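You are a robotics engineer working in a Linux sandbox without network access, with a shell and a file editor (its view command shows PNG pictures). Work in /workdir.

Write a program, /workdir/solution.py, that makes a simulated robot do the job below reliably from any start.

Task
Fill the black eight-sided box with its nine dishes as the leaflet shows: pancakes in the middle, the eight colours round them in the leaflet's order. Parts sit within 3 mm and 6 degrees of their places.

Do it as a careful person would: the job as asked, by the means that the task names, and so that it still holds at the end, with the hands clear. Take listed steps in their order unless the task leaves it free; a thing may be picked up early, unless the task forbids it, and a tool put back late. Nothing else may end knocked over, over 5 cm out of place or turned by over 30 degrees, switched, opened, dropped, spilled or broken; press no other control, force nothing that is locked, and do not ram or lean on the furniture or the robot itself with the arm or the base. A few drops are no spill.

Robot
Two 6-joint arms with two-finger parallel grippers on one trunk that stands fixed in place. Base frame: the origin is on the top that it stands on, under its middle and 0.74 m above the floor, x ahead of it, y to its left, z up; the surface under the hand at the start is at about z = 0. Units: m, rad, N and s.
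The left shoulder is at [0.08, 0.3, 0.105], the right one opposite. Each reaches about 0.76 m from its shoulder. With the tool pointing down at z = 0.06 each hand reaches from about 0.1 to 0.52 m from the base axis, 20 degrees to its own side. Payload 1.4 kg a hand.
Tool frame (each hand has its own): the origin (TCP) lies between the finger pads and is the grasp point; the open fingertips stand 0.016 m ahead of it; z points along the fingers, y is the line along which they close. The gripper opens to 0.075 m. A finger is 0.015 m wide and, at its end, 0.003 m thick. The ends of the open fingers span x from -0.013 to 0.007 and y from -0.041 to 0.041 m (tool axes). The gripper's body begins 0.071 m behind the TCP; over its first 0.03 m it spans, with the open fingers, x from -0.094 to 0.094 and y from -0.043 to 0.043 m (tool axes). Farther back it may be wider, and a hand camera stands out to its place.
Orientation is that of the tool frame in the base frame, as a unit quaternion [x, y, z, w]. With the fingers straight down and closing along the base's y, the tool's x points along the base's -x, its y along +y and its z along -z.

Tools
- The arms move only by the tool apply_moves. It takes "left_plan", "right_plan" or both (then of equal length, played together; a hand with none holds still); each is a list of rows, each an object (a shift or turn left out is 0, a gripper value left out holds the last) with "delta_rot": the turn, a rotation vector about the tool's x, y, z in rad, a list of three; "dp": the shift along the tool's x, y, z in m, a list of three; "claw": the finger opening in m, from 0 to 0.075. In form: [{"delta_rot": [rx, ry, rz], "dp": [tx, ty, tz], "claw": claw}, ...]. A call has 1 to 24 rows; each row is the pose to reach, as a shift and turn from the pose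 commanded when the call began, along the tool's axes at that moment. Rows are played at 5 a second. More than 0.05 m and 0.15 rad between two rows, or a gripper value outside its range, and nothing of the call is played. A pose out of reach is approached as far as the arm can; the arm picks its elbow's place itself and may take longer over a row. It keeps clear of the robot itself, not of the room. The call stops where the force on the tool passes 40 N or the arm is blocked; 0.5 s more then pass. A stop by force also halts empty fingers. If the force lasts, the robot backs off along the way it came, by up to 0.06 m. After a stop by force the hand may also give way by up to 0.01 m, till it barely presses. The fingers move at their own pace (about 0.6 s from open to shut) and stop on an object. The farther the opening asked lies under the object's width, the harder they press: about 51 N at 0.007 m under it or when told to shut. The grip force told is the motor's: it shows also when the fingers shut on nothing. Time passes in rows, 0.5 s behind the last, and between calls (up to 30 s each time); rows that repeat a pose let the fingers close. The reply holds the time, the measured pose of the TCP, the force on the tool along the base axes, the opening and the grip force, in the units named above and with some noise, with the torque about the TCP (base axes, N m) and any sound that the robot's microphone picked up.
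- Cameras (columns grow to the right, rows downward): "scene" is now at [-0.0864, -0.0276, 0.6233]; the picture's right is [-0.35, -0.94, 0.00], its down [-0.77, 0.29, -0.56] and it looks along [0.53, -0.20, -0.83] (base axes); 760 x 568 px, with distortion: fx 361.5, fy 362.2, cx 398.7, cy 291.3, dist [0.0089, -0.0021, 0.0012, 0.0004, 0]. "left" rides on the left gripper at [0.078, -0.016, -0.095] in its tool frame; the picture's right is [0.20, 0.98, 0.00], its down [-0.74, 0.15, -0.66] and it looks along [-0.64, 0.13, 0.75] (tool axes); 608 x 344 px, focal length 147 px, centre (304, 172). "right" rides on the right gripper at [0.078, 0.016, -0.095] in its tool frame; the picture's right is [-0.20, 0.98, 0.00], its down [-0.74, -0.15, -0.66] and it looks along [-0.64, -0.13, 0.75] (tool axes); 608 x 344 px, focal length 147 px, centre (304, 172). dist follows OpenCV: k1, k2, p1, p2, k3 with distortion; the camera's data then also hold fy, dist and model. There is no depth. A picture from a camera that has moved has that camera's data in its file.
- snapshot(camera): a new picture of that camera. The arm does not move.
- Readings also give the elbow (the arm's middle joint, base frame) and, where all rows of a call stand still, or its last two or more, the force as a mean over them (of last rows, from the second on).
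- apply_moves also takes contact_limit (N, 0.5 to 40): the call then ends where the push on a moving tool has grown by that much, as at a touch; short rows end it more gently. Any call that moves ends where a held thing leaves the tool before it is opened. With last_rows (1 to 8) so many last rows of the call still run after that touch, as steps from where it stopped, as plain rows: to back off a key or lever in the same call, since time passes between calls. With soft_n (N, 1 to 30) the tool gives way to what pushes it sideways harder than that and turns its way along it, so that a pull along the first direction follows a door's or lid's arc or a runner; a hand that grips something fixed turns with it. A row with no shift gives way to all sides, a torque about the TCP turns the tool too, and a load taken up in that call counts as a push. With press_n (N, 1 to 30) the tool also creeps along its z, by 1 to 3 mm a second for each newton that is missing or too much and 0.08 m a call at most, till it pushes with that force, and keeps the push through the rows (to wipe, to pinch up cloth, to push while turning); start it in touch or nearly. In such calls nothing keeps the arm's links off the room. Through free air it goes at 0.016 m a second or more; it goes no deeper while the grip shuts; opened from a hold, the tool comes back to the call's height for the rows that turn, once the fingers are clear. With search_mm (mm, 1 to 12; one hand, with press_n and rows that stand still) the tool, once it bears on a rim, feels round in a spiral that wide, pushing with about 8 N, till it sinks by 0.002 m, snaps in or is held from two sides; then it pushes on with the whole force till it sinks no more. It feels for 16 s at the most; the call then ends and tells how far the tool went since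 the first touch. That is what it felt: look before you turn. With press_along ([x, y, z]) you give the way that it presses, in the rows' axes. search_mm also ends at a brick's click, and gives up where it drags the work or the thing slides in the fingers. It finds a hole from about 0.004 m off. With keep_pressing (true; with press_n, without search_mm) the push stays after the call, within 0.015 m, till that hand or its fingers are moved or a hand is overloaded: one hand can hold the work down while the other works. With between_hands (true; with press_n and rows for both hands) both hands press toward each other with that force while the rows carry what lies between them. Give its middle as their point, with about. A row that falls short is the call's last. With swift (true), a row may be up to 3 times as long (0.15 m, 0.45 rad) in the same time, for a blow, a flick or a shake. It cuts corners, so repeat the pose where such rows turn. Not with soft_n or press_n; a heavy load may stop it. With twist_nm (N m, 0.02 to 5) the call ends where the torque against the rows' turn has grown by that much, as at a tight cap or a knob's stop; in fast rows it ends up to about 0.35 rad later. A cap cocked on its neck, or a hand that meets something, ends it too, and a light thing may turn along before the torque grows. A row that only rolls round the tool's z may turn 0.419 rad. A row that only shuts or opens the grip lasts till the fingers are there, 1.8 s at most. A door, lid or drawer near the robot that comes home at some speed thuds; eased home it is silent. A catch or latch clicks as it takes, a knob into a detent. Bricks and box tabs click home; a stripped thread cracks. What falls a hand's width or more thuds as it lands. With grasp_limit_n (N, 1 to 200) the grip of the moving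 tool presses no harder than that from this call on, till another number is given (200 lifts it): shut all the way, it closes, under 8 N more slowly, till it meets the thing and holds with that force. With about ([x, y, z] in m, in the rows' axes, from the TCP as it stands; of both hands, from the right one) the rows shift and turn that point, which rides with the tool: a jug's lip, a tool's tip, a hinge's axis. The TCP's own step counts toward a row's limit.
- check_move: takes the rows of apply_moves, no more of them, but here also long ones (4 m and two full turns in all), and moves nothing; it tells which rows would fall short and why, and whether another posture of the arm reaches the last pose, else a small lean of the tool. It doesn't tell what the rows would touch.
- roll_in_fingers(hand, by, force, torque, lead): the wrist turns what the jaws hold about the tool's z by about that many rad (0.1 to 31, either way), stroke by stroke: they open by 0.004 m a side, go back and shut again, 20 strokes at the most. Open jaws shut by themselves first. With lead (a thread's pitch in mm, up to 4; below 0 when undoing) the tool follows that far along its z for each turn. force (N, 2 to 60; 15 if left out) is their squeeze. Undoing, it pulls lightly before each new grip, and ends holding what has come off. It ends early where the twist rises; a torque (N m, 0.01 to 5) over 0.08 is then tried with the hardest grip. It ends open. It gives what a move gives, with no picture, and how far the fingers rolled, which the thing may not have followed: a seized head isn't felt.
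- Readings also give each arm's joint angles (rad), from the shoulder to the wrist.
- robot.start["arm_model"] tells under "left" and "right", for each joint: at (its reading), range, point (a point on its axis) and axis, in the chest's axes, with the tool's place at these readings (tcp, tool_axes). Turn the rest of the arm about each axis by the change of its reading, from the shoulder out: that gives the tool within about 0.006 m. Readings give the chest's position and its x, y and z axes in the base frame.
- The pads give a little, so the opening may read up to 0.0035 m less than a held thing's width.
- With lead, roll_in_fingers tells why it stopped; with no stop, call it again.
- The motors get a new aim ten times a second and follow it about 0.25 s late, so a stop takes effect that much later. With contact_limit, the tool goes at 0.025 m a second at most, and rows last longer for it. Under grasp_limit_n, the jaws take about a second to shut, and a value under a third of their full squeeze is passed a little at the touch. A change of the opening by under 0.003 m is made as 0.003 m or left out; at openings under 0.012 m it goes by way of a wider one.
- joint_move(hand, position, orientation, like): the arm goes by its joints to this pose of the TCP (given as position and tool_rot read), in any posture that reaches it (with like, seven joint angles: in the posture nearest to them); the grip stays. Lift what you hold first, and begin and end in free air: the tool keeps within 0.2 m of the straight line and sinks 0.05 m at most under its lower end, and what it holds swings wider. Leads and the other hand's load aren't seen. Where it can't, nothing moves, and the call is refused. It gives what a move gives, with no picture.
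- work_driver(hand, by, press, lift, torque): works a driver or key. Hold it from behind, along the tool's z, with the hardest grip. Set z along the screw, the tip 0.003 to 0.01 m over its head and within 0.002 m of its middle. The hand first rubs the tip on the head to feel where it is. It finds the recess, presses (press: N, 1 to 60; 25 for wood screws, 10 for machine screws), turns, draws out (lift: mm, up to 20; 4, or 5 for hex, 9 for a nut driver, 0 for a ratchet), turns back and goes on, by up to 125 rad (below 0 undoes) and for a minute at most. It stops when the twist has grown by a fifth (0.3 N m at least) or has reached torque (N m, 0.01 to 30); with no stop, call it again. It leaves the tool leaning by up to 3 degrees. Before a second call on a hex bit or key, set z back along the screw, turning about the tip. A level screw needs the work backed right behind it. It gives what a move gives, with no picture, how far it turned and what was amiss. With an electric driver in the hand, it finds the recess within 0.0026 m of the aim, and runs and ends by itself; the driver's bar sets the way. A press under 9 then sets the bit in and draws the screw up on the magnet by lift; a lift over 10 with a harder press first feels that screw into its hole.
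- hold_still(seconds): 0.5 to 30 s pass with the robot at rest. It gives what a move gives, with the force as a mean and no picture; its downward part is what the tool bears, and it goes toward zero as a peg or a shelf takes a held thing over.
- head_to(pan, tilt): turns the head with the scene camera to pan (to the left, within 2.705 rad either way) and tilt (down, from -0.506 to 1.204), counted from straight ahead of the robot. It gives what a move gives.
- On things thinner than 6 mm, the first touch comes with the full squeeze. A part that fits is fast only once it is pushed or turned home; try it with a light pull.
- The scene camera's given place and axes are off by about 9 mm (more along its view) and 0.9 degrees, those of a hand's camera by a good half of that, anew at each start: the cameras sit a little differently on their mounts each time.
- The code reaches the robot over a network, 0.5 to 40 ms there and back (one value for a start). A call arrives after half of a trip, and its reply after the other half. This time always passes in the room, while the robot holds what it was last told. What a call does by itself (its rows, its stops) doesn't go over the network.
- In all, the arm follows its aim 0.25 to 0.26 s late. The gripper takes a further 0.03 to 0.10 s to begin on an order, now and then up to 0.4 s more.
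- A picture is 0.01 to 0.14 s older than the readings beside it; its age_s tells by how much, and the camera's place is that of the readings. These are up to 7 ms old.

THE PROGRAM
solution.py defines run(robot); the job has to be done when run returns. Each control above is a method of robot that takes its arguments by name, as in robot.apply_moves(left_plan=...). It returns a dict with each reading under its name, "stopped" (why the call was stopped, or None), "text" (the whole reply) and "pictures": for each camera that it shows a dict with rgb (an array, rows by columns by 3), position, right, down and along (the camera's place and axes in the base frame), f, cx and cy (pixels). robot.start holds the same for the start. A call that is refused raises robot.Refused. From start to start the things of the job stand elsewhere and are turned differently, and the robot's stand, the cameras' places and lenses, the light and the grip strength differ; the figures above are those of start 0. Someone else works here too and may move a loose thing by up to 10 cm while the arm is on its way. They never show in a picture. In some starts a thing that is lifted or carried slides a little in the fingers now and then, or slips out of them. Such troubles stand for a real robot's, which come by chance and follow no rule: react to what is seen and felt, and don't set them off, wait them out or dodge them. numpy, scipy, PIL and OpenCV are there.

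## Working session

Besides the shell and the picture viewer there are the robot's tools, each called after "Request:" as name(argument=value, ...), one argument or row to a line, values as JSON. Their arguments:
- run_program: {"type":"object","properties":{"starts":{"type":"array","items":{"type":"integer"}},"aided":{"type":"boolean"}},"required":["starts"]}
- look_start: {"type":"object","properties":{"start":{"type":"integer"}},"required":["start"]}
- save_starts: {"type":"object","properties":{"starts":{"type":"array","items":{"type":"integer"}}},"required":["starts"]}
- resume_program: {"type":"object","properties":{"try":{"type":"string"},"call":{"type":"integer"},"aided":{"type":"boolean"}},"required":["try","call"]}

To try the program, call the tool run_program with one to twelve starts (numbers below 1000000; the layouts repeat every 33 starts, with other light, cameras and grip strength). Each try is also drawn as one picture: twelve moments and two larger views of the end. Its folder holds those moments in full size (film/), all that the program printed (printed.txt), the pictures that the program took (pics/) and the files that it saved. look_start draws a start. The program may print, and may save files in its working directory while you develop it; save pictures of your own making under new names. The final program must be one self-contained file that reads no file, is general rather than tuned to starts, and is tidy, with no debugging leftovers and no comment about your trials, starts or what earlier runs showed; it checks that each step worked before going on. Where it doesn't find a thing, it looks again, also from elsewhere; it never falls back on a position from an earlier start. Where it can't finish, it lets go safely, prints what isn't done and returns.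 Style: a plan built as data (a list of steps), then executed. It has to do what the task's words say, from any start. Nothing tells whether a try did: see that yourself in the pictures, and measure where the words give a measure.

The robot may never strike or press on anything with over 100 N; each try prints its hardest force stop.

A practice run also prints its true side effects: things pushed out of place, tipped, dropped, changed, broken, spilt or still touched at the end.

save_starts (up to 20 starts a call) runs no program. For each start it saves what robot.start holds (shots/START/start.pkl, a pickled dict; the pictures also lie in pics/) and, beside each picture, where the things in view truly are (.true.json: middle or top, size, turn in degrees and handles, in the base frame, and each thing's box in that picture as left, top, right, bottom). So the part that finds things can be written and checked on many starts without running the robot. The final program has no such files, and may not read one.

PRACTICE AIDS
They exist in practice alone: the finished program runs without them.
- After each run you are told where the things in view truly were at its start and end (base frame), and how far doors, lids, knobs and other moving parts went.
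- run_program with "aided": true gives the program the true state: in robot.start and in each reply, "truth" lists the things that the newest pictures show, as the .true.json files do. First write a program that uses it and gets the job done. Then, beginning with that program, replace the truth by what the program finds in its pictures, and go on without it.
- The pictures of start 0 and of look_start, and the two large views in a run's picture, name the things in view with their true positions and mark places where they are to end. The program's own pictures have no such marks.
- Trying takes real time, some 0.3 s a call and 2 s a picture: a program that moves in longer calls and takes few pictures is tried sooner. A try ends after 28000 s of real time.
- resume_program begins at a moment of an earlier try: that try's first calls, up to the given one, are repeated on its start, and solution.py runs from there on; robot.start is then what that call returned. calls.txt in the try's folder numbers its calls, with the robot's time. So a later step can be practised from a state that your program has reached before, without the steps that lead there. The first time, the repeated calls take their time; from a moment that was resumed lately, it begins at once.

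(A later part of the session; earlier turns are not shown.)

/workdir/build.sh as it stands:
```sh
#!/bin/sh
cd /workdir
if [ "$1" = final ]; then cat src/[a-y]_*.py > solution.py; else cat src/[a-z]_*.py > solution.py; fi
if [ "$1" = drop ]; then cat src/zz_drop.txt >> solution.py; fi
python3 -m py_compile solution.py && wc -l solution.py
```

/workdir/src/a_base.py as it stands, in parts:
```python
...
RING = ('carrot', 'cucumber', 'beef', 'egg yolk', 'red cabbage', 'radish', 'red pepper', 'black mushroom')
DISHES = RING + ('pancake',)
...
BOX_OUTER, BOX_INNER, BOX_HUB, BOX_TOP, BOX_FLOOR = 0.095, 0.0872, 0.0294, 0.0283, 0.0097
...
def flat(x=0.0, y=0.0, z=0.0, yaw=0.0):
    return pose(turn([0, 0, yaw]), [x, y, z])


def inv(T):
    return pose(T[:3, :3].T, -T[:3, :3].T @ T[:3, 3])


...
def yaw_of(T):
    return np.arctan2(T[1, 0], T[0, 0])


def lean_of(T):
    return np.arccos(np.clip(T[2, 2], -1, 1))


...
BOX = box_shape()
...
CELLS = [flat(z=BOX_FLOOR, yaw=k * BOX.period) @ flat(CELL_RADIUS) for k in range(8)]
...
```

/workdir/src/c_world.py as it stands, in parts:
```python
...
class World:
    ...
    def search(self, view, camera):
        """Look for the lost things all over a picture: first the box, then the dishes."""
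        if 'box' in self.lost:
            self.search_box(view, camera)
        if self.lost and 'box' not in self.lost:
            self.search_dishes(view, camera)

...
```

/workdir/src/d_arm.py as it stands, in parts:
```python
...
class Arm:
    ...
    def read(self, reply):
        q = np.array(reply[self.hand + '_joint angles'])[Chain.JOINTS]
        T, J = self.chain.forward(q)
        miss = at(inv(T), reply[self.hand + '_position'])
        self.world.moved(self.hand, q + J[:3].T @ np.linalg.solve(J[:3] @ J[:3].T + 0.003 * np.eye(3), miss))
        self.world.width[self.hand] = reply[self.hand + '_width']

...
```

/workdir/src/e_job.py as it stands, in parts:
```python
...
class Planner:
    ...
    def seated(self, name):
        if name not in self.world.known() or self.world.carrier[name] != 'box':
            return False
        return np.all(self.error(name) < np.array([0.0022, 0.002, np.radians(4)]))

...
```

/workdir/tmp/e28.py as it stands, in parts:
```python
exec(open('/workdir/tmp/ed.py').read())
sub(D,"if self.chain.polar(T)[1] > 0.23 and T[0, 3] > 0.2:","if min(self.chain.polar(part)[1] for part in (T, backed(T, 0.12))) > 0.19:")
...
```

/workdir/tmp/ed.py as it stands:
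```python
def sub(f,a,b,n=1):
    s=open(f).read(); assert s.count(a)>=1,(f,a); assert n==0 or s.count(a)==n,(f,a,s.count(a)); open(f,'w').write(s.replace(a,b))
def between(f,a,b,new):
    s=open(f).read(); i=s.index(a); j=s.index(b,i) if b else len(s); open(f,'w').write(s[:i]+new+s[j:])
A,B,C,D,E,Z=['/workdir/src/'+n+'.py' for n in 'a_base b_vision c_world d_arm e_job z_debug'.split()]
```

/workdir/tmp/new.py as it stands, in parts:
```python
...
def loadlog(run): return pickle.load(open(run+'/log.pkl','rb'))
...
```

Request:
run_program(
  starts=[1,4,2,3,6,8],
  aided=true,
)

```text
start 1: the program ran to its end; ended at 875 s after 483 calls; force stops 0; side effects: none; picture: runs/019_start1/film.png
truly, at the start (base frame, m): eight-sided lacquer box middle [0.295, -0.17, 0.015], turned -90.0 degrees; carrot dish middle [0.41, -0.383, 0.022], turned -108.0 degrees; cucumber dish middle [0.231, 0.009, 0.022], turned 80.0 degrees; beef dish middle [0.204, -0.478, 0.022], turned -47.0 degrees; egg yolk dish middle [0.315, 0.106, 0.022], turned 5.0 degrees; red cabbage dish middle [0.292, -0.36, 0.022], turned -17.0 degrees; radish dish middle [0.315, 0.01, 0.022], turned -95.0 degrees; red pepper dish middle [0.367, -0.479, 0.022], turned -10.0 degrees; black mushroom dish middle [0.23, 0.106, 0.022], turned 175.0 degrees; pancake dish middle [0.412, 0.002, 0.029], turned -150.0 degrees; tray of four dishes middle [0.316, -0.426, 0.007], turned -95.0 degrees; platter leaflet middle [0.582, -0.169, 0.133], turned -91.0 degrees; tray of five dishes middle [0.315, 0.058, 0.007], turned -90.0 degrees
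truly, at the end (base frame, m): eight-sided lacquer box middle [0.295, -0.172, 0.015], turned -90.0 degrees; carrot dish middle [0.354, -0.171, 0.026], turned -89.0 degrees; cucumber dish middle [0.337, -0.212, 0.026], turned -135.0 degrees; beef dish middle [0.296, -0.231, 0.026], turned -180.0 degrees; egg yolk dish middle [0.254, -0.213, 0.026], turned 135.0 degrees; red cabbage dish middle [0.237, -0.172, 0.026], turned 91.0 degrees; radish dish middle [0.254, -0.131, 0.026], turned 45.0 degrees; red pepper dish middle [0.294, -0.113, 0.026], turned 1.0 degrees; black mushroom dish middle [0.336, -0.13, 0.026], turned -44.0 degrees; pancake dish middle [0.295, -0.172, 0.033], turned -134.0 degrees; tray of four dishes middle [0.316, -0.427, 0.007], turned -95.0 degrees; tray of five dishes middle [0.315, 0.058, 0.007], turned -90.0 degrees; patchwork cloth middle [0.325, -0.739, 0.025], its own corners [[0.334, -0.753, 0.005], [0.318, -0.851, 0.008], [0.316, -0.719, 0.062], [0.28, -0.653, 0.006]], 15% lying open; flat bamboo basket middle [0.305, -0.745, 0.018], turned -90.0 degrees; platter leaflet middle [0.582, -0.169, 0.133], turned -91.0 degrees
{'calls': 483, 'pics': 173, 't': 874.8} real 681 cpu 174 troubles 4

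start 4: the program ran to its end; ended at 844 s after 475 calls; force stops 0; side effects: none; picture: runs/019_start4/film.png
truly, at the start (base frame, m): eight-sided lacquer box middle [0.246, -0.211, 0.015], turned -86.0 degrees; carrot dish middle [0.296, -0.406, 0.022], turned -119.0 degrees; cucumber dish middle [0.158, -0.038, 0.022], turned 84.0 degrees; beef dish middle [0.218, -0.497, 0.022], turned 69.0 degrees; egg yolk dish middle [0.363, 0.053, 0.022], turned 13.0 degrees; radish dish middle [0.252, -0.024, 0.022], turned -97.0 degrees; red pepper dish middle [0.338, -0.516, 0.022], turned -157.0 degrees; black mushroom dish middle [0.187, 0.067, 0.022], turned 6.0 degrees; pancake dish middle [0.333, -0.031, 0.029], turned 149.0 degrees; platter leaflet middle [0.535, -0.226, 0.133], turned -93.0 degrees; tray of four dishes middle [0.264, -0.458, 0.007], turned -95.0 degrees; tray of five dishes middle [0.254, 0.024, 0.007], turned -92.0 degrees
truly, at the end (base frame, m): eight-sided lacquer box middle [0.246, -0.211, 0.015], turned -86.0 degrees; carrot dish middle [0.304, -0.207, 0.026], turned -85.0 degrees; cucumber dish middle [0.29, -0.249, 0.026], turned -131.0 degrees; beef dish middle [0.25, -0.269, 0.026], turned -176.0 degrees; egg yolk dish middle [0.207, -0.256, 0.026], turned 140.0 degrees; red cabbage dish middle [0.186, -0.215, 0.026], turned 94.0 degrees; radish dish middle [0.201, -0.173, 0.026], turned 49.0 degrees; red pepper dish middle [0.241, -0.153, 0.026], turned 5.0 degrees; black mushroom dish middle [0.284, -0.167, 0.026], turned -41.0 degrees; pancake dish middle [0.246, -0.211, 0.033], turned -176.0 degrees; tray of four dishes middle [0.264, -0.458, 0.007], turned -95.0 degrees; platter leaflet middle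 [0.535, -0.226, 0.133], turned -93.0 degrees; tray of five dishes middle [0.254, 0.024, 0.007], turned -92.0 degrees; patchwork cloth middle [0.275, -0.789, 0.025], its own corners [[0.284, -0.803, 0.005], [0.268, -0.901, 0.008], [0.266, -0.769, 0.062], [0.23, -0.703, 0.006]], 15% lying open; flat bamboo basket middle [0.255, -0.795, 0.018], turned -90.0 degrees
{'calls': 475, 'pics': 152, 't': 843.8} real 709 cpu 189 troubles 4

start 2: the program ran to its end; ended at 851 s after 498 calls; force stops 0; side effects: none; picture: runs/019_start2/film.png
truly, at the start (base frame, m): eight-sided lacquer box middle [0.295, -0.17, 0.015], turned -90.0 degrees; carrot dish middle [0.39, -0.363, 0.022], turned 10.0 degrees; cucumber dish middle [0.213, 0.033, 0.022], turned -106.0 degrees; beef dish middle [0.231, -0.478, 0.022], turned 39.0 degrees; egg yolk dish middle [0.317, 0.11, 0.022], turned 1.0 degrees; red cabbage dish middle [0.258, -0.357, 0.022], turned 126.0 degrees; radish dish middle [0.309, 0.015, 0.022], turned -99.0 degrees; red pepper dish middle [0.402, -0.484, 0.022], turned 75.0 degrees; black mushroom dish middle [0.232, 0.117, 0.022], turned 171.0 degrees; pancake dish middle [0.422, 0.087, 0.029], turned 87.0 degrees; platter leaflet middle [0.587, -0.234, 0.133], turned -93.0 degrees; tray of four dishes middle [0.317, -0.43, 0.007], turned -89.0 degrees; tray of five dishes middle [0.313, 0.062, 0.007], turned -94.0 degrees
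truly, at the end (base frame, m): eight-sided lacquer box middle [0.295, -0.17, 0.015], turned -90.0 degrees; carrot dish middle [0.353, -0.17, 0.026], turned -90.0 degrees; cucumber dish middle [0.337, -0.211, 0.026], turned -135.0 degrees; beef dish middle [0.294, -0.228, 0.026], turned 180.0 degrees; egg yolk dish middle [0.254, -0.212, 0.026], turned 135.0 degrees; red cabbage dish middle [0.237, -0.171, 0.026], turned 90.0 degrees; radish dish middle [0.254, -0.129, 0.026], turned 45.0 degrees; red pepper dish middle [0.295, -0.112, 0.026], turned 0.0 degrees; black mushroom dish middle [0.336, -0.129, 0.026], turned -45.0 degrees; pancake dish middle [0.295, -0.17, 0.033], turned 0.0 degrees; tray of four dishes middle [0.317, -0.43, 0.007], turned -89.0 degrees; tray of five dishes middle [0.313, 0.062, 0.007], turned -94.0 degrees; platter leaflet middle [0.587, -0.234, 0.133], turned -93.0 degrees; patchwork cloth middle [0.325, -0.739, 0.025], its own corners [[0.334, -0.753, 0.005], [0.318, -0.851, 0.008], [0.316, -0.719, 0.062], [0.28, -0.653, 0.006]], 15% lying open; flat bamboo basket middle [0.305, -0.745, 0.018], turned -90.0 degrees
{'calls': 498, 'pics': 173, 't': 850.9} real 652 cpu 137 troubles 4

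start 3: the program ran to its end; ended at 863 s after 524 calls; force stops 0; side effects: none; picture: runs/019_start3/film.png
truly, at the start (base frame, m): eight-sided lacquer box middle [0.245, -0.22, 0.015], turned -90.0 degrees; carrot dish middle [0.325, -0.412, 0.022], turned -80.0 degrees; cucumber dish middle [0.179, -0.038, 0.022], turned 84.0 degrees; beef dish middle [0.228, -0.527, 0.022], turned 170.0 degrees; egg yolk dish middle [0.256, 0.064, 0.022], turned 9.0 degrees; red cabbage dish middle [0.221, -0.4, 0.022], turned -148.0 degrees; radish dish middle [0.263, -0.032, 0.022], turned -91.0 degrees; red pepper dish middle [0.325, -0.508, 0.022], turned -5.0 degrees; black mushroom dish middle [0.172, 0.058, 0.022], turned 179.0 degrees; pancake dish middle [0.348, 0.023, 0.029], turned -74.0 degrees; tray of four dishes middle [0.27, -0.46, 0.007], turned -90.0 degrees; patchwork cloth middle [0.275, -0.789, 0.025], its own corners [[0.284, -0.803, 0.005], [0.268, -0.901, 0.008], [0.266, -0.769, 0.062], [0.23, -0.703, 0.006]], 15% lying open; flat bamboo basket middle [0.255, -0.795, 0.018], turned -90.0 degrees; tray of five dishes middle [0.26, 0.016, 0.007], turned -86.0 degrees
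truly, at the end (base frame, m): eight-sided lacquer box middle [0.245, -0.22, 0.015], turned -90.0 degrees; carrot dish middle [0.303, -0.22, 0.026], turned -90.0 degrees; cucumber dish middle [0.287, -0.262, 0.026], turned -135.0 degrees; beef dish middle [0.245, -0.278, 0.026], turned 179.0 degrees; egg yolk dish middle [0.203, -0.261, 0.026], turned 135.0 degrees; red cabbage dish middle [0.187, -0.22, 0.026], turned 89.0 degrees; radish dish middle [0.204, -0.179, 0.026], turned 45.0 degrees; red pepper dish middle [0.245, -0.162, 0.026], turned 0.0 degrees; black mushroom dish middle [0.287, -0.178, 0.026], turned -46.0 degrees; pancake dish middle [0.245, -0.221, 0.033], turned 0.0 degrees; tray of four dishes middle [0.27, -0.46, 0.007], turned -90.0 degrees; platter leaflet middle [0.538, -0.142, 0.133], turned -87.0 degrees; tray of five dishes middle [0.26, 0.016, 0.007], turned -86.0 degrees; patchwork cloth middle [0.275, -0.789, 0.025], its own corners [[0.284, -0.803, 0.005], [0.268, -0.901, 0.008], [0.266, -0.769, 0.062], [0.23, -0.703, 0.006]], 15% lying open; flat bamboo basket middle [0.255, -0.795, 0.018], turned -90.0 degrees
{'calls': 524, 'pics': 165, 't': 863.2} real 681 cpu 148 troubles 6

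start 6: the program ran to its end; ended at 1000 s after 564 calls; force stops 0; side effects: none; picture: runs/019_start6/film.png
truly, at the start (base frame, m): eight-sided lacquer box middle [0.296, -0.173, 0.015], turned -90.0 degrees; carrot dish middle [0.405, -0.385, 0.022], turned 105.0 degrees; cucumber dish middle [0.236, 0.018, 0.022], turned 78.0 degrees; beef dish middle [0.26, -0.466, 0.022], turned -18.0 degrees; egg yolk dish middle [0.368, 0.12, 0.022], turned -167.0 degrees; red cabbage dish middle [0.208, -0.369, 0.022], turned -170.0 degrees; radish dish middle [0.321, 0.015, 0.022], turned -97.0 degrees; red pepper dish middle [0.373, -0.469, 0.022], turned 1.0 degrees; black mushroom dish middle [0.239, 0.114, 0.022], turned 173.0 degrees; pancake dish middle [0.418, 0.005, 0.029], turned 85.0 degrees; tray of four dishes middle [0.313, -0.427, 0.007], turned -84.0 degrees; tray of five dishes middle [0.323, 0.063, 0.007], turned -92.0 degrees; patchwork cloth middle [0.325, -0.739, 0.025], its own corners [[0.334, -0.753, 0.005], [0.318, -0.851, 0.008], [0.316, -0.719, 0.062], [0.28, -0.653, 0.006]], 15% lying open; flat bamboo basket middle [0.305, -0.745, 0.018], turned -90.0 degrees; platter leaflet middle [0.588, -0.096, 0.133], turned -87.0 degrees
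truly, at the end (base frame, m): eight-sided lacquer box middle [0.296, -0.173, 0.015], turned -90.0 degrees; carrot dish middle [0.355, -0.173, 0.026], turned -90.0 degrees; cucumber dish middle [0.338, -0.214, 0.026], turned -135.0 degrees; beef dish middle [0.297, -0.231, 0.026], turned -180.0 degrees; egg yolk dish middle [0.255, -0.214, 0.026], turned 135.0 degrees; red cabbage dish middle [0.238, -0.174, 0.026], turned 90.0 degrees; radish dish middle [0.255, -0.131, 0.026], turned 45.0 degrees; red pepper dish middle [0.296, -0.115, 0.026], turned 1.0 degrees; black mushroom dish middle [0.338, -0.13, 0.026], turned -45.0 degrees; pancake dish middle [0.296, -0.173, 0.033], turned 91.0 degrees; tray of four dishes middle [0.313, -0.427, 0.007], turned -84.0 degrees; tray of five dishes middle [0.323, 0.063, 0.007], turned -92.0 degrees; patchwork cloth middle [0.325, -0.739, 0.025], its own corners [[0.334, -0.753, 0.005], [0.318, -0.851, 0.008], [0.316, -0.719, 0.062], [0.28, -0.653, 0.006]], 15% lying open; flat bamboo basket middle [0.305, -0.745, 0.018], turned -90.0 degrees; platter leaflet middle [0.588, -0.096, 0.133], turned -87.0 degrees
{'calls': 564, 'pics': 182, 't': 999.8} real 770 cpu 171 troubles 5

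start 8: the program ran to its end; ended at 1176 s after 663 calls; force stops 0; side effects: none; picture: runs/019_start8/film.png
truly, at the start (base frame, m): eight-sided lacquer box middle [0.296, -0.169, 0.015], turned -92.0 degrees; carrot dish middle [0.374, -0.374, 0.022], turned -78.0 degrees; cucumber dish middle [0.226, 0.034, 0.022], turned 103.0 degrees; beef dish middle [0.267, -0.474, 0.022], turned -168.0 degrees; egg yolk dish middle [0.318, 0.12, 0.022], turned 9.0 degrees; red cabbage dish middle [0.245, -0.357, 0.022], turned -97.0 degrees; radish dish middle [0.42, 0.129, 0.022], turned 138.0 degrees; red pepper dish middle [0.401, -0.485, 0.022], turned 57.0 degrees; black mushroom dish middle [0.233, 0.114, 0.022], turned 179.0 degrees; pancake dish middle [0.43, 0.031, 0.029], turned 64.0 degrees; tray of four dishes middle [0.321, -0.424, 0.007], turned -88.0 degrees; platter leaflet middle [0.592, -0.201, 0.133], turned -90.0 degrees; tray of five dishes middle [0.321, 0.072, 0.007], turned -86.0 degrees
truly, at the end (base frame, m): eight-sided lacquer box middle [0.296, -0.169, 0.015], turned -92.0 degrees; carrot dish middle [0.355, -0.171, 0.026], turned -92.0 degrees; cucumber dish middle [0.336, -0.211, 0.026], turned -137.0 degrees; beef dish middle [0.295, -0.228, 0.026], turned 177.0 degrees; egg yolk dish middle [0.253, -0.209, 0.026], turned 133.0 degrees; red cabbage dish middle [0.237, -0.166, 0.026], turned 88.0 degrees; radish dish middle [0.256, -0.126, 0.026], turned 43.0 degrees; red pepper dish middle [0.299, -0.109, 0.026], turned -2.0 degrees; black mushroom dish middle [0.34, -0.128, 0.026], turned -48.0 degrees; pancake dish middle [0.297, -0.169, 0.033], turned 43.0 degrees; tray of four dishes middle [0.321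, -0.424, 0.007], turned -88.0 degrees; tray of five dishes middle [0.322, 0.072, 0.007], turned -86.0 degrees; patchwork cloth middle [0.325, -0.739, 0.025], its own corners [[0.334, -0.753, 0.005], [0.318, -0.851, 0.008], [0.316, -0.719, 0.062], [0.28, -0.653, 0.006]], 15% lying open; flat bamboo basket middle [0.305, -0.745, 0.018], turned -90.0 degrees; platter leaflet middle [0.592, -0.201, 0.133], turned -90.0 degrees
{'calls': 663, 'pics': 213, 't': 1176.2} real 886 cpu 206 troubles 9
```

```bash
cd /workdir; export OMP_NUM_THREADS=1; cat tmp/verdict.py; python3 tmp/verdict.py 019; for s in 1 2 3 4 6 8; do echo == $s; grep "TROUBLE\|DROPPED\|FOUND\|RELEASED.*box" runs/019_start$s/notes.txt | grep -v "on purpose" | cut -c1-150 | sed 's/RELEASED//; s/ box / /; s/True//' | tr '\n' ';' | tr -s ' '; echo; done
```

```text
# summary of runs from their notes
import sys,glob,re
for r in sorted(glob.glob('runs/%s_*'%sys.argv[1]),key=lambda r:int(r.split('start')[1])):
    try: N=open(r+'/notes.txt').read().split('\n')
    except Exception: print(r,'no notes');continue
    print(r,'picks',sum('PICK' in l for l in N),'nofit',sum('no fit' in l for l in N),N[-2][:60] if len(N)>1 else '')
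    for l in N:
        if re.search('TROUBLE|UPSET|STOPPED|LOSE|Error',l): print('    ',l[:150])
runs/019_start1 picks 17 nofit 6 [482 870s] search right still lost []
     [137 246s] TROUBLE dropped on purpose
     [138 247s]   LOSE ('beef',)
     [146 297s]   LOSE ('beef',)
     [147 297s]   UPSET beef table q 0.79 chi 545 [-0.28 -0.14 15.14  0.33 48.06 -0.13]
     [147 297s] TROUBLE no way to the box for: beef
     [193 364s]   UPSET beef table q 0.83 chi 60 [ 7.43  1.36  0.46 -0.32 -0.16 10.6 ]
     [240 438s] TROUBLE dropped on purpose
     [241 440s]   LOSE ('black mushroom',)
     [244 443s]   UPSET radish table q 0.73 chi 54 [ 2.54 -0.08 -0.87  0.28  0.08  1.69]
     [262 482s] TROUBLE dropped on purpose
     [263 484s]   LOSE ('egg yolk',)
runs/019_start2 picks 18 nofit 10 [496 846s] search right still lost []
     [72 138s]   UPSET red pepper box q 0.88 chi 30 [-1.04 -1.77 -1.44 -3.84  2.17  0.15]
     [323 549s] TROUBLE dropped on purpose
     [324 550s]   LOSE ('egg yolk',)
     [337 571s] TROUBLE dropped on purpose
     [338 573s]   LOSE ('radish',)
     [371 620s]   UPSET egg yolk table q 0.77 chi 41 [ 4.03 -9.21  6.19 -8.31 -8.93  0.61]
     [371 620s] TROUBLE the egg yolk has moved
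     [460 762s] TROUBLE dropped on purpose
     [461 763s]   LOSE ('pancake',)
     [464 766s]   LOSE ('red pepper',)
runs/019_start3 picks 17 nofit 11 [523 858s] search right still lost []
     [26 67s] TROUBLE dropped on purpose
     [27 68s]   LOSE ('red pepper',)
     [71 124s]   LOSE ('red pepper',)
     [77 136s] STOPPED stopped in row 9 (right hand): the held thing left the tool; the commanded pose is now the measured one | t: 135.9
     [77 136s] TROUBLE the right arm stopped: stopped in row 9 (right hand): the held thing left the tool; the commanded pose is now the measured one
     [79 138s]   LOSE ('beef',)
     [113 213s] TROUBLE the red pepper does not go down
     [121 225s] TROUBLE the red pepper does not go down
     [143 257s]   UPSET red pepper table q 0.79 chi 61 [-2.99 -5.22 -0.89 -0.08  0.48 10.66]
     [191 341s] TROUBLE dropped on purpose
     [192 343s]   LOSE ('red cabbage',)
     [250 414s] TROUBLE dropped on purpose
     [251 416s]   LOSE ('beef',)
     [268 441s]   UPSET beef right q 0.76 chi 63 [-0.21 -0.42 -2.97 -0.41  0.11 -0.17]
     [278 453s]   UPSET beef right q 0.76 chi 39 [ 0.53  0.51 -2.73  0.33 -0.55 -0.19]
     [292 475s]   UPSET carrot right q 0.67 chi 37 [ 0.31  0.31 -5.54 -0.05 -0.36  0.04]
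runs/019_start4 picks 17 nofit 8 [474 839s] search right still lost []
     [77 138s]   UPSET red cabbage right q 0.63 chi 149 [-0.37 -0.61 -6.57 -0.46  0.28 -0.27]
     [108 184s] TROUBLE dropped on purpose
     [109 186s]   LOSE ('red cabbage',)
     [125 216s] TROUBLE dropped on purpose
     [126 218s]   LOSE ('beef',)
     [136 271s]   LOSE ('beef',)
     [219 404s] TROUBLE dropped on purpose
     [220 406s]   LOSE ('carrot',)
     [282 521s]   LOSE ('radish',)
     [282 521s] TROUBLE the radish has moved
     [382 677s]   UPSET egg yolk right q 0.62 chi 109 [-0.24  0.21 -4.88  0.62  0.6  -0.  ]
     [416 738s]   UPSET cucumber right q 0.65 chi 139 [-0.19 -0.3  -5.81 -0.05  0.24 -0.1 ]
     [462 820s]   UPSET pancake right q 0.62 chi 55 [-0.22  0.2  -3.24 -0.07 -0.27  0.39]
runs/019_start6 picks 18 nofit 9 [562 994s] search right still lost []
     [30 77s] STOPPED stopped in row 10 (right hand): the held thing left the tool; the commanded pose is now the measured one | t: 77.1
     [30 77s] TROUBLE the right arm stopped: stopped in row 10 (right hand): the held thing left the tool; the commanded pose is now the measured one
     [32 79s]   LOSE ('red pepper',)
     [85 160s]   UPSET red cabbage right q 0.67 chi 176 [ 0.35 -0.8  -5.74 -1.82 -0.11 -0.45]
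     [167 291s] TROUBLE dropped on purpose
     [168 293s]   LOSE ('beef',)
     [216 371s] TROUBLE dropped on purpose
     [217 373s]   LOSE ('black mushroom',)
     [224 390s]   LOSE ('radish',)
     [233 416s]   UPSET black mushroom table q 0.79 chi 67 [-0.11  0.05 33.09  0.61  0.86  0.03]
     [248 450s]   UPSET black mushroom right q 0.75 chi 284 [-0.98 -0.78 -6.23 -2.43  0.92  0.52]
     [324 588s] TROUBLE dropped on purpose
     [325 590s]   LOSE ('radish',)
     [328 594s]   LOSE ('red pepper',)
     [354 653s]   UPSET radish table q 0.68 chi 141 [-2.05  1.89 -0.45  0.8   1.1   4.15]
     [559 989s]   LOSE ('black mushroom',)
     [560 989s] TROUBLE no way to the box for: black mushroom
runs/019_start8 picks 24 nofit 19 [661 1170s] search right still lost []
     [74 165s]   UPSET red cabbage right q 0.73 chi 85 [-0.35 -0.13 -5.27  0.02  0.6  -0.13]
     [236 436s]   UPSET radish right q 0.71 chi 43 [ 0.6   0.47 -2.38  0.02 -0.8   0.76]
     [263 480s]   UPSET egg yolk left q 0.72 chi 86 [ 0.12 -0.42 -4.44 -0.38  0.13  0.18]
     [295 534s]   UPSET egg yolk right q 0.73 chi 90 [-0.27  0.05 -4.48  0.83  0.5  -0.68]
     [357 630s] TROUBLE dropped on purpose
     [358 632s]   LOSE ('cucumber',)
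     [439 778s]   UPSET pancake left q 0.72 chi 78 [ 0.39 -0.18 -3.43 -0.95 -1.35 -0.38]
     [467 827s] TROUBLE dropped on purpose
     [468 829s]   LOSE ('pancake',)
     [493 903s]   UPSET pancake table q 0.60 chi 34 [-5.06  4.4   0.7   0.95 -0.13 -8.97]
     [493 903s] TROUBLE the fingers did not get round the pancake
     [496 914s]   UPSET pancake table q 0.54 chi 35 [ 6.68 -1.78  3.84  0.59 -0.05  7.62]
     [496 914s] TROUBLE no room for the fingers at the pancake
     [498 920s]   UPSET pancake table q 0.75 chi 53 [-3.28  6.85 -1.15 -1.05  0.39 -8.67]
     [498 920s] TROUBLE the pancake has moved
     [502 928s]   UPSET pancake table q 0.65 chi 55 [ 2.59 -7.38  0.69 -1.92 -0.42  6.25]
     [502 928s] TROUBLE the fingers did not get round the pancake
     [508 939s]   UPSET pancake table q 0.68 chi 32 [ 4.03 -9.    0.11 -1.63 -0.2   2.75]
     [508 939s] TROUBLE the fingers did not get round the pancake
     [518 955s]   UPSET pancake table q 0.72 chi 40 [ 0.68  4.86  1.03 -1.01 -0.32  4.14]
     [524 968s]   UPSET pancake right q 0.70 chi 97 [-3.35 -4.76  0.58 -1.18 -0.09 -4.38]
     [572 1032s]   UPSET pancake table q 0.63 chi 36 [ 0.32 -4.66 -4.93 -0.13  0.42 -0.77]
     [601 1077s]   UPSET pancake box q 0.67 chi 96 [-0.64  2.35  6.3  -3.79  3.38  0.28]
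     [609 1089s]   UPSET pancake box q 0.63 chi 213 [ 0.64 -4.16 -9.64 -1.22 -2.53  1.89]
     [609 1089s] TROUBLE the fingers did not get round the pancake
     [625 1116s]   UPSET pancake right q 0.59 chi 55 [ 0.67  3.87  2.13  6.35 -0.06  0.4 ]
     [629 1123s] TROUBLE the pancake does not go down
== 1
[42 95s] red pepper [0.79 0.11 0.36] ;[72 137s] red cabbage [1.12 0.11 0.12] ;[105 187s] carrot [0.57 0.1 0.13] ;[137 246s] DROPPED beef share 0.89 [ 295.31 -240.88 97.83];[145 278s] FALLEN 2 beef FOUND [ 283.17 -289.87 31.15] 48 177 true [[0.281, -0.287, 0.03], 178.0, 48];[147 297s] TROUBLE no way to the for: beef;[219 402s] beef [0.7 0.12 0.21] ;[240 438s] DROPPED black mushroom share 0.44 [288.87 -4.8 94.83];[262 482s] DROPPED egg yolk share 0.93 [ 260.86 -203.31 99.11];[269 500s] FALLEN 1 egg yolk FOUND [ 259.41 -212.02 46.37] 38 132 true [[0.256, -0.212, 0.045], 132.0, 38];[294 560s] egg yolk [0.78 0.19 0.48] ;[344 645s] black mushroom [0.49 0.23 0.66] ;[398 734s] radish [0.77 0. 0.71] ;[444 810s] cucumber [0.18 0.12 0.06] ;[480 866s] pancake [0.67 0.31 0.06] ;
== 2
[48 102s] red pepper [0.5 0.08 0.48] ;[82 150s] red cabbage [0.89 0.01 0.16] ;[112 195s] beef [0.74 0. 0.22] ;[140 238s] carrot [0.66 0.06 0.25] ;[167 281s] cucumber [0.35 0.05 0.19] ;[227 391s] black mushroom [0.77 0.06 0.04] ;[282 480s] radish [1.18 0.12 0.25] ;[323 549s] DROPPED egg yolk share 0.41 [252.13 -72.41 96.28];[337 571s] DROPPED radish share 0.70 [ 251.16 -129.16 98.19];[369 616s] radish [0.91 0.22 0.35] ;[371 620s] TROUBLE the egg yolk has moved;[404 667s] egg yolk [0.43 0.16 0.06] ;[460 762s] DROPPED pancake share 0.70 [ 283.59 -126.67 109.43];[467 777s] FALLEN 1 pancake FOUND [ 279.42 -106.33 66.94] 0 121 true [[0.278, -0.106, 0.066], -14.0, 0];[489 823s] pancake [0.82 0.25 0.09] ;
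== 3
[26 67s] DROPPED red pepper share 0.45 [ 275.99 -322.35 96.53];[77 136s] TROUBLE the right arm stopped: stopped in row 9 (right hand): the held thing left the tool; the commanded pose is now the measured one;[85 151s] FALLEN 1 red pepper FOUND [ 285.51 -368.11 36.31] 51 1 true [[0.292, -0.378, 0.035], 0.0, 51];[113 213s] TROUBLE the red pepper does not go down;[121 225s] TROUBLE the red pepper does not go down;[175 312s] red pepper [0.42 0.09 0.1 ] ;[191 341s] DROPPED red cabbage share 0.81 [ 191.38 -229.2 99.98];[232 386s] red cabbage [0.58 0.11 0.64] ;[250 414s] DROPPED beef share 0.27 [ 223.91 -437.07 94.34];[283 460s] beef [0.5 0.01 0.54] ;[314 506s] carrot [0.25 0.08 0.46] ;[354 571s] black mushroom [1.11 0.09 0.53] ;[386 634s] egg yolk [0.53 0.1 0.01] ;[436 712s] radish [0.53 0.06 0.1 ] ;[484 792s] cucumber [0.19 0.01 0.24] ;[521 855s] pancake [0.67 0.31 0.54] ;
== 4
[48 108s] red pepper [0.75 0.19 0.45] ;[108 184s] DROPPED red cabbage share 0.91 [ 184.96 -212.44 97.31];[125 216s] DROPPED beef share 0.85 [ 244.89 -280.95 98.41];[139 294s] FALLEN 4 beef FOUND [ 244.35 -321.55 31.72] 58 178 true [[0.248, -0.326, 0.031], 180.0, 57];[209 386s] beef [0.41 0.05 0.31] ;[219 404s] DROPPED carrot share 0.39 [ 296.91 -300.14 98.8 ];[250 464s] carrot [0.65 0.15 1.12] ;[277 513s] black mushroom [0.69 0.13 0.56] ;[282 521s] TROUBLE the radish has moved;[335 610s] radish [0.71 0.04 0.03] ;[403 712s] egg yolk [0.92 0.06 0.33] ;[448 793s] cucumber [0.25 0.05 0.51] ;[472 836s] pancake [0.56 0.27 0.16] ;
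== 6
[30 77s] TROUBLE the right arm stopped: stopped in row 10 (right hand): the held thing left the tool; the commanded pose is now the measured one;[70 133s] red pepper [1.47 0.22 0.66] ;[100 180s] red cabbage [0.85 0.1 0.07] ;[132 230s] carrot [0.54 0.14 0.11] ;[167 291s] DROPPED beef share 0.61 [ 281.35 -301.05 97.03];[196 334s] beef [0.22 0.21 0.1 ] ;[216 371s] DROPPED black mushroom share 0.43 [277.89 -1.19 95.24];[271 481s] black mushroom [0.07 0.04 0.14] ;[324 588s] DROPPED radish share 0.90 [ 248.02 -134.17 99.69];[331 606s] FALLEN 1 radish FOUND [ 243.48 -132.75 37.84] 28 39 true [[0.251, -0.126, 0.036], 39.0, 28];[366 669s] red pepper [0.72 0.06 0.51] ;[399 724s] radish [1.64 0.06 0.13] ;[464 828s] egg yolk [0.89 0.13 0.61] ;[519 922s] cucumber [0.75 0.01 0.22] ;[556 981s] pancake [0.92 0.22 0.56] ;[560 989s] TROUBLE no way to the for: black mushroom;
== 8
[61 139s] red pepper [1.59 0.15 0.1 ] ;[84 178s] red cabbage [1.55 0.15 0.06] ;[106 214s] beef [0.82 0.13 0.35] ;[151 271s] carrot [0.98 0.08 0.1 ] ;[182 325s] black mushroom [1.23 0.14 0.67] ;[248 453s] radish [0.77 0.01 0.07] ;[318 564s] egg yolk [0.38 0.02 0.66] ;[357 630s] DROPPED cucumber share 0.47 [295.91 -98.55 97.81];[364 645s] FALLEN 1 cucumber FOUND [277.7 -45.39 29.75] 36 -65 true [[0.27, -0.048, 0.026], -67.0, 28];[422 747s] cucumber [1.13 0.1 0.57] ;[467 827s] DROPPED pancake share 0.38 [266.52 -50.36 111.94];[481 866s] FALLEN 3 pancake FOUND [248.79 34.95 32.06] 91 10 true [[0.242, 0.033, 0.033], 9.0, 90];[493 903s] TROUBLE the fingers did not get round the pancake;[496 914s] TROUBLE no room for the fingers at the pancake;[498 920s] TROUBLE the pancake has moved;[502 928s] TROUBLE the fingers did not get round the pancake;[508 939s] TROUBLE the fingers did not get round the pancake;[601 1077s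] pancake [2.05 6.39 5.14] False;[609 1089s] TROUBLE the fingers did not get round the pancake;[629 1123s] TROUBLE the pancake does not go down;[659 1165s] pancake [0.65 0.41 0.42] ;
```

```bash
cd /workdir; export OMP_NUM_THREADS=1; python3 - <<'EOF'
import glob,re,numpy as np
for b in ('007','010','011','019'):
    E=[];C=[]
    for f in glob.glob('runs/%s_*/notes.txt'%b):
        last=0
        for l in open(f):
            c=int(re.match(r'\[(\d+)',l).group(1)) if l.startswith('[') else 0
            if 'LOWER' in l: last=c
            m=re.search(r'RELEASED .* box \[(.*)\] True',l)
            if m: E.append([float(x) for x in m.group(1).split()]);C.append(c-last)
    if E: print(b,len(E),np.percentile(E,[50,90,100],axis=0).T.round(2).tolist(),'calls',np.percentile(C,[50,90,100]))
EOF
sed -n '/PICK red pepper/,/RELEASED/p' runs/019_start8/notes.txt | head -30 | cut -c1-170; grep -B8 -A12 "STOPPED" runs/019_start3/notes.txt | cut -c1-170;  grep -A12 "RELEASED pancake" runs/019_start6/notes.txt | cut -c1-170
```

```text
007 16 [[0.66, 1.46, 1.74], [0.18, 0.29, 0.69], [0.22, 0.44, 0.7]] calls [15.5 28.  39. ]
010 73 [[0.62, 1.22, 1.92], [0.24, 0.57, 0.78], [0.22, 0.58, 0.91]] calls [17.  23.8 31. ]
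011 28 [[0.68, 1.52, 1.92], [0.12, 0.21, 0.47], [0.32, 0.7, 0.84]] calls [18.5 25.  29. ]
019 55 [[0.71, 1.16, 1.64], [0.1, 0.23, 0.41], [0.25, 0.65, 1.12]] calls [18. 25. 30.]
[27 82s] PICK red pepper right lean 0 at [ 409.32 -481.8     5.  ]
[30 95s] search right still lost []
[32 97s]   steer 2.1/3.4 [-0.94 -1.85 -0.41 -0.07  0.01  0.04] calls 2
[34 99s]   steer 0.7/1.4 [-0.19 -0.59  0.21  0.04 -0.01 -0.04] calls 2
[35 101s]   grip 0.04030000000005263 0.0544
[37 104s] LOWER red pepper True [ 305.97 -106.36] in hand [-4.89  0.13  1.36] lean 0.4
[40 113s] search right still lost []
[46 120s]   steer 0.9/1.2 [ 0.1  -0.87  0.29  0.12 -0.12 -0.09] calls 6
[54 130s]   steer 1.0/1.0 [-0.47  0.79 -0.08  0.26  0.04 -0.2 ] calls 8
[58 134s]   steer 0.8/1.2 [-0.18 -0.21  0.72  0.09 -0.04  0.31] calls 4
[59 136s]   grip 0.0654 0.0654
[61 139s] RELEASED red pepper box [1.59 0.15 0.1 ] True
[68 116s] PICK beef right lean 0 at [ 220.64 -519.4     4.76]
[71 124s]   no fit right red pepper ['0.22'] 378
[71 124s]   no fit right red pepper ['0.39', '0.30', '0.23'] 375
[71 124s]   LOSE ('red pepper',)
[71 124s] search right still lost ['red pepper']
[73 130s]   steer 0.8/3.4 [ 0.08  0.74  0.25  0.07 -0.01 -0.07] calls 2
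[75 132s]   steer 0.5/1.4 [-0.39 -0.05  0.28  0.06  0.01 -0.11] calls 2
[76 134s]   grip 0.040299999999977146 0.0542
[77 136s] STOPPED stopped in row 9 (right hand): the held thing left the tool; the commanded pose is now the measured one | t: 135.9
left_position: [0.3976, 0.2955, 0.1049]
left_tool_rot: [0.0, 1.0, -0.003, -0.007]
left_force: [0.4, 0.2, 0.1]
left_torque: [0.03, 0.02, -0.03]
left_width: 0.075
left_gripper_force: 0.1
left_joint angles: [0.009, 0.44, 0.0, 1.368, 1.347, 1.564, 0.009]
left_elbow: [0.192, 0.299, 0.344]
right_
[77 136s] TROUBLE the right arm stopped: stopped in row 9 (right hand): the held thing left the tool; the commanded pose is now the measured one
[79 138s]   grip 0.040299999999977146 0.04
[79 138s]   LOSE ('beef',)
[556 981s] RELEASED pancake box [0.92 0.22 0.56] True
[558 985s] search right still lost []
[559 989s]   LOSE ('black mushroom',)
[560 989s] search right still lost []
[560 989s] TROUBLE no way to the box for: black mushroom
[562 994s] search right still lost []
```

```bash
cd /workdir; export OMP_NUM_THREADS=1; cat > tmp/t70.py <<'EOF'
exec(open('/workdir/tmp/new.py').read())
# estimated and true errors of the seated dishes, over all pictures after their release
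TN=lambda t:flat(*t['centre'][:2],0,np.radians(t['yaw']+90))
for run in sorted(glob.glob('runs/%s_*'%sys.argv[1])):
    L=loadlog(run);worst={};seen=[e for e in L if e[0]=='seen']
    for e in seen:
        W,truth,carrier=e[3],e[4],e[6]
        if 'box' not in W: continue
        for n in DISHES:
            if n in W and carrier[n]=='box':
                X=inv(W['box'])@W[n];k=round(yaw_of(X)/BOX.period);off=inv(CELLS[k%8] if n in RING else flat(z=BOX_FLOOR,yaw=k*BOX.period))@X
                err=np.r_[np.hypot(*off[:2,3])*1e3,abs(off[2,3])*1e3,np.degrees(max(abs(yaw_of(off)),lean_of(off)))]
                if err[0]<4 and err[1]<3 and err[2]<7: worst.setdefault(n,[]).append(np.r_[err,e[1]])
    last=np.array([v[-1] for v in worst.values()]);print(run,'last',last[:,:3].max(0),'ever',[(n,np.array(v)[np.array(v)[:,0].argmax()].round(1).tolist()) for n,v in worst.items() if np.array(v)[:,0].max()>1.9])
EOF
python3 tmp/t70.py 019; python3 tmp/t70.py 010
```

```text
runs/019_start1 last [0.92 1.01 0.86] ever []
runs/019_start2 last [0.87 1.09 1.19] ever [('radish', [2.9, 0.2, 0.5, 327.0])]
runs/019_start3 last [1.14 0.94 0.84] ever []
runs/019_start4 last [1.64 1.14 1.04] ever []
runs/019_start6 last [1.73 0.92 1.2 ] ever [('red pepper', [2.7, 0.7, 2.4, 333.0]), ('black mushroom', [2.2, 0.8, 0.2, 558.0])]
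runs/019_start8 last [1.9  1.03 0.93] ever [('red cabbage', [2.1, 0.7, 0.8, 106.0]), ('pancake', [2.2, 2.2, 4.6, 622.0])]
runs/010_start50 last [1.31 1.2  0.8 ] ever []
runs/010_start51 last [1.67 1.14 0.6 ] ever [('red cabbage', [1.9, 0.2, 0.0, 46.0])]
runs/010_start52 last [1.23 1.65 0.98] ever [('egg yolk', [3.3, 1.1, 5.2, 347.0])]
runs/010_start53 last [1.23 1.13 0.76] ever []
runs/010_start55 last [1.65 0.98 0.88] ever [('egg yolk', [2.9, 0.3, 0.4, 444.0])]
runs/010_start56 last [1.07 0.94 0.75] ever [('black mushroom', [2.9, 0.1, 1.2, 251.0]), ('radish', [3.9, 0.9, 0.2, 432.0])]
runs/010_start57 last [1.31 1.78 1.04] ever [('red pepper', [2.7, 1.0, 0.2, 271.0]), ('radish', [2.3, 1.1, 0.9, 369.0])]
runs/010_start58 last [1.45 1.   0.61] ever []
```

```bash
cd /workdir; python3 - <<'EOF'
exec(open('/workdir/tmp/ed.py').read())
sub(E,"np.array([0.0022, 0.002, np.radians(4)])","np.array([0.0025, 0.0022, np.radians(4)])")
EOF
rm -rf tmp/src_v6; cp -r src tmp/src_v6; ./build.sh drop
```

```text
1928 solution.py
```

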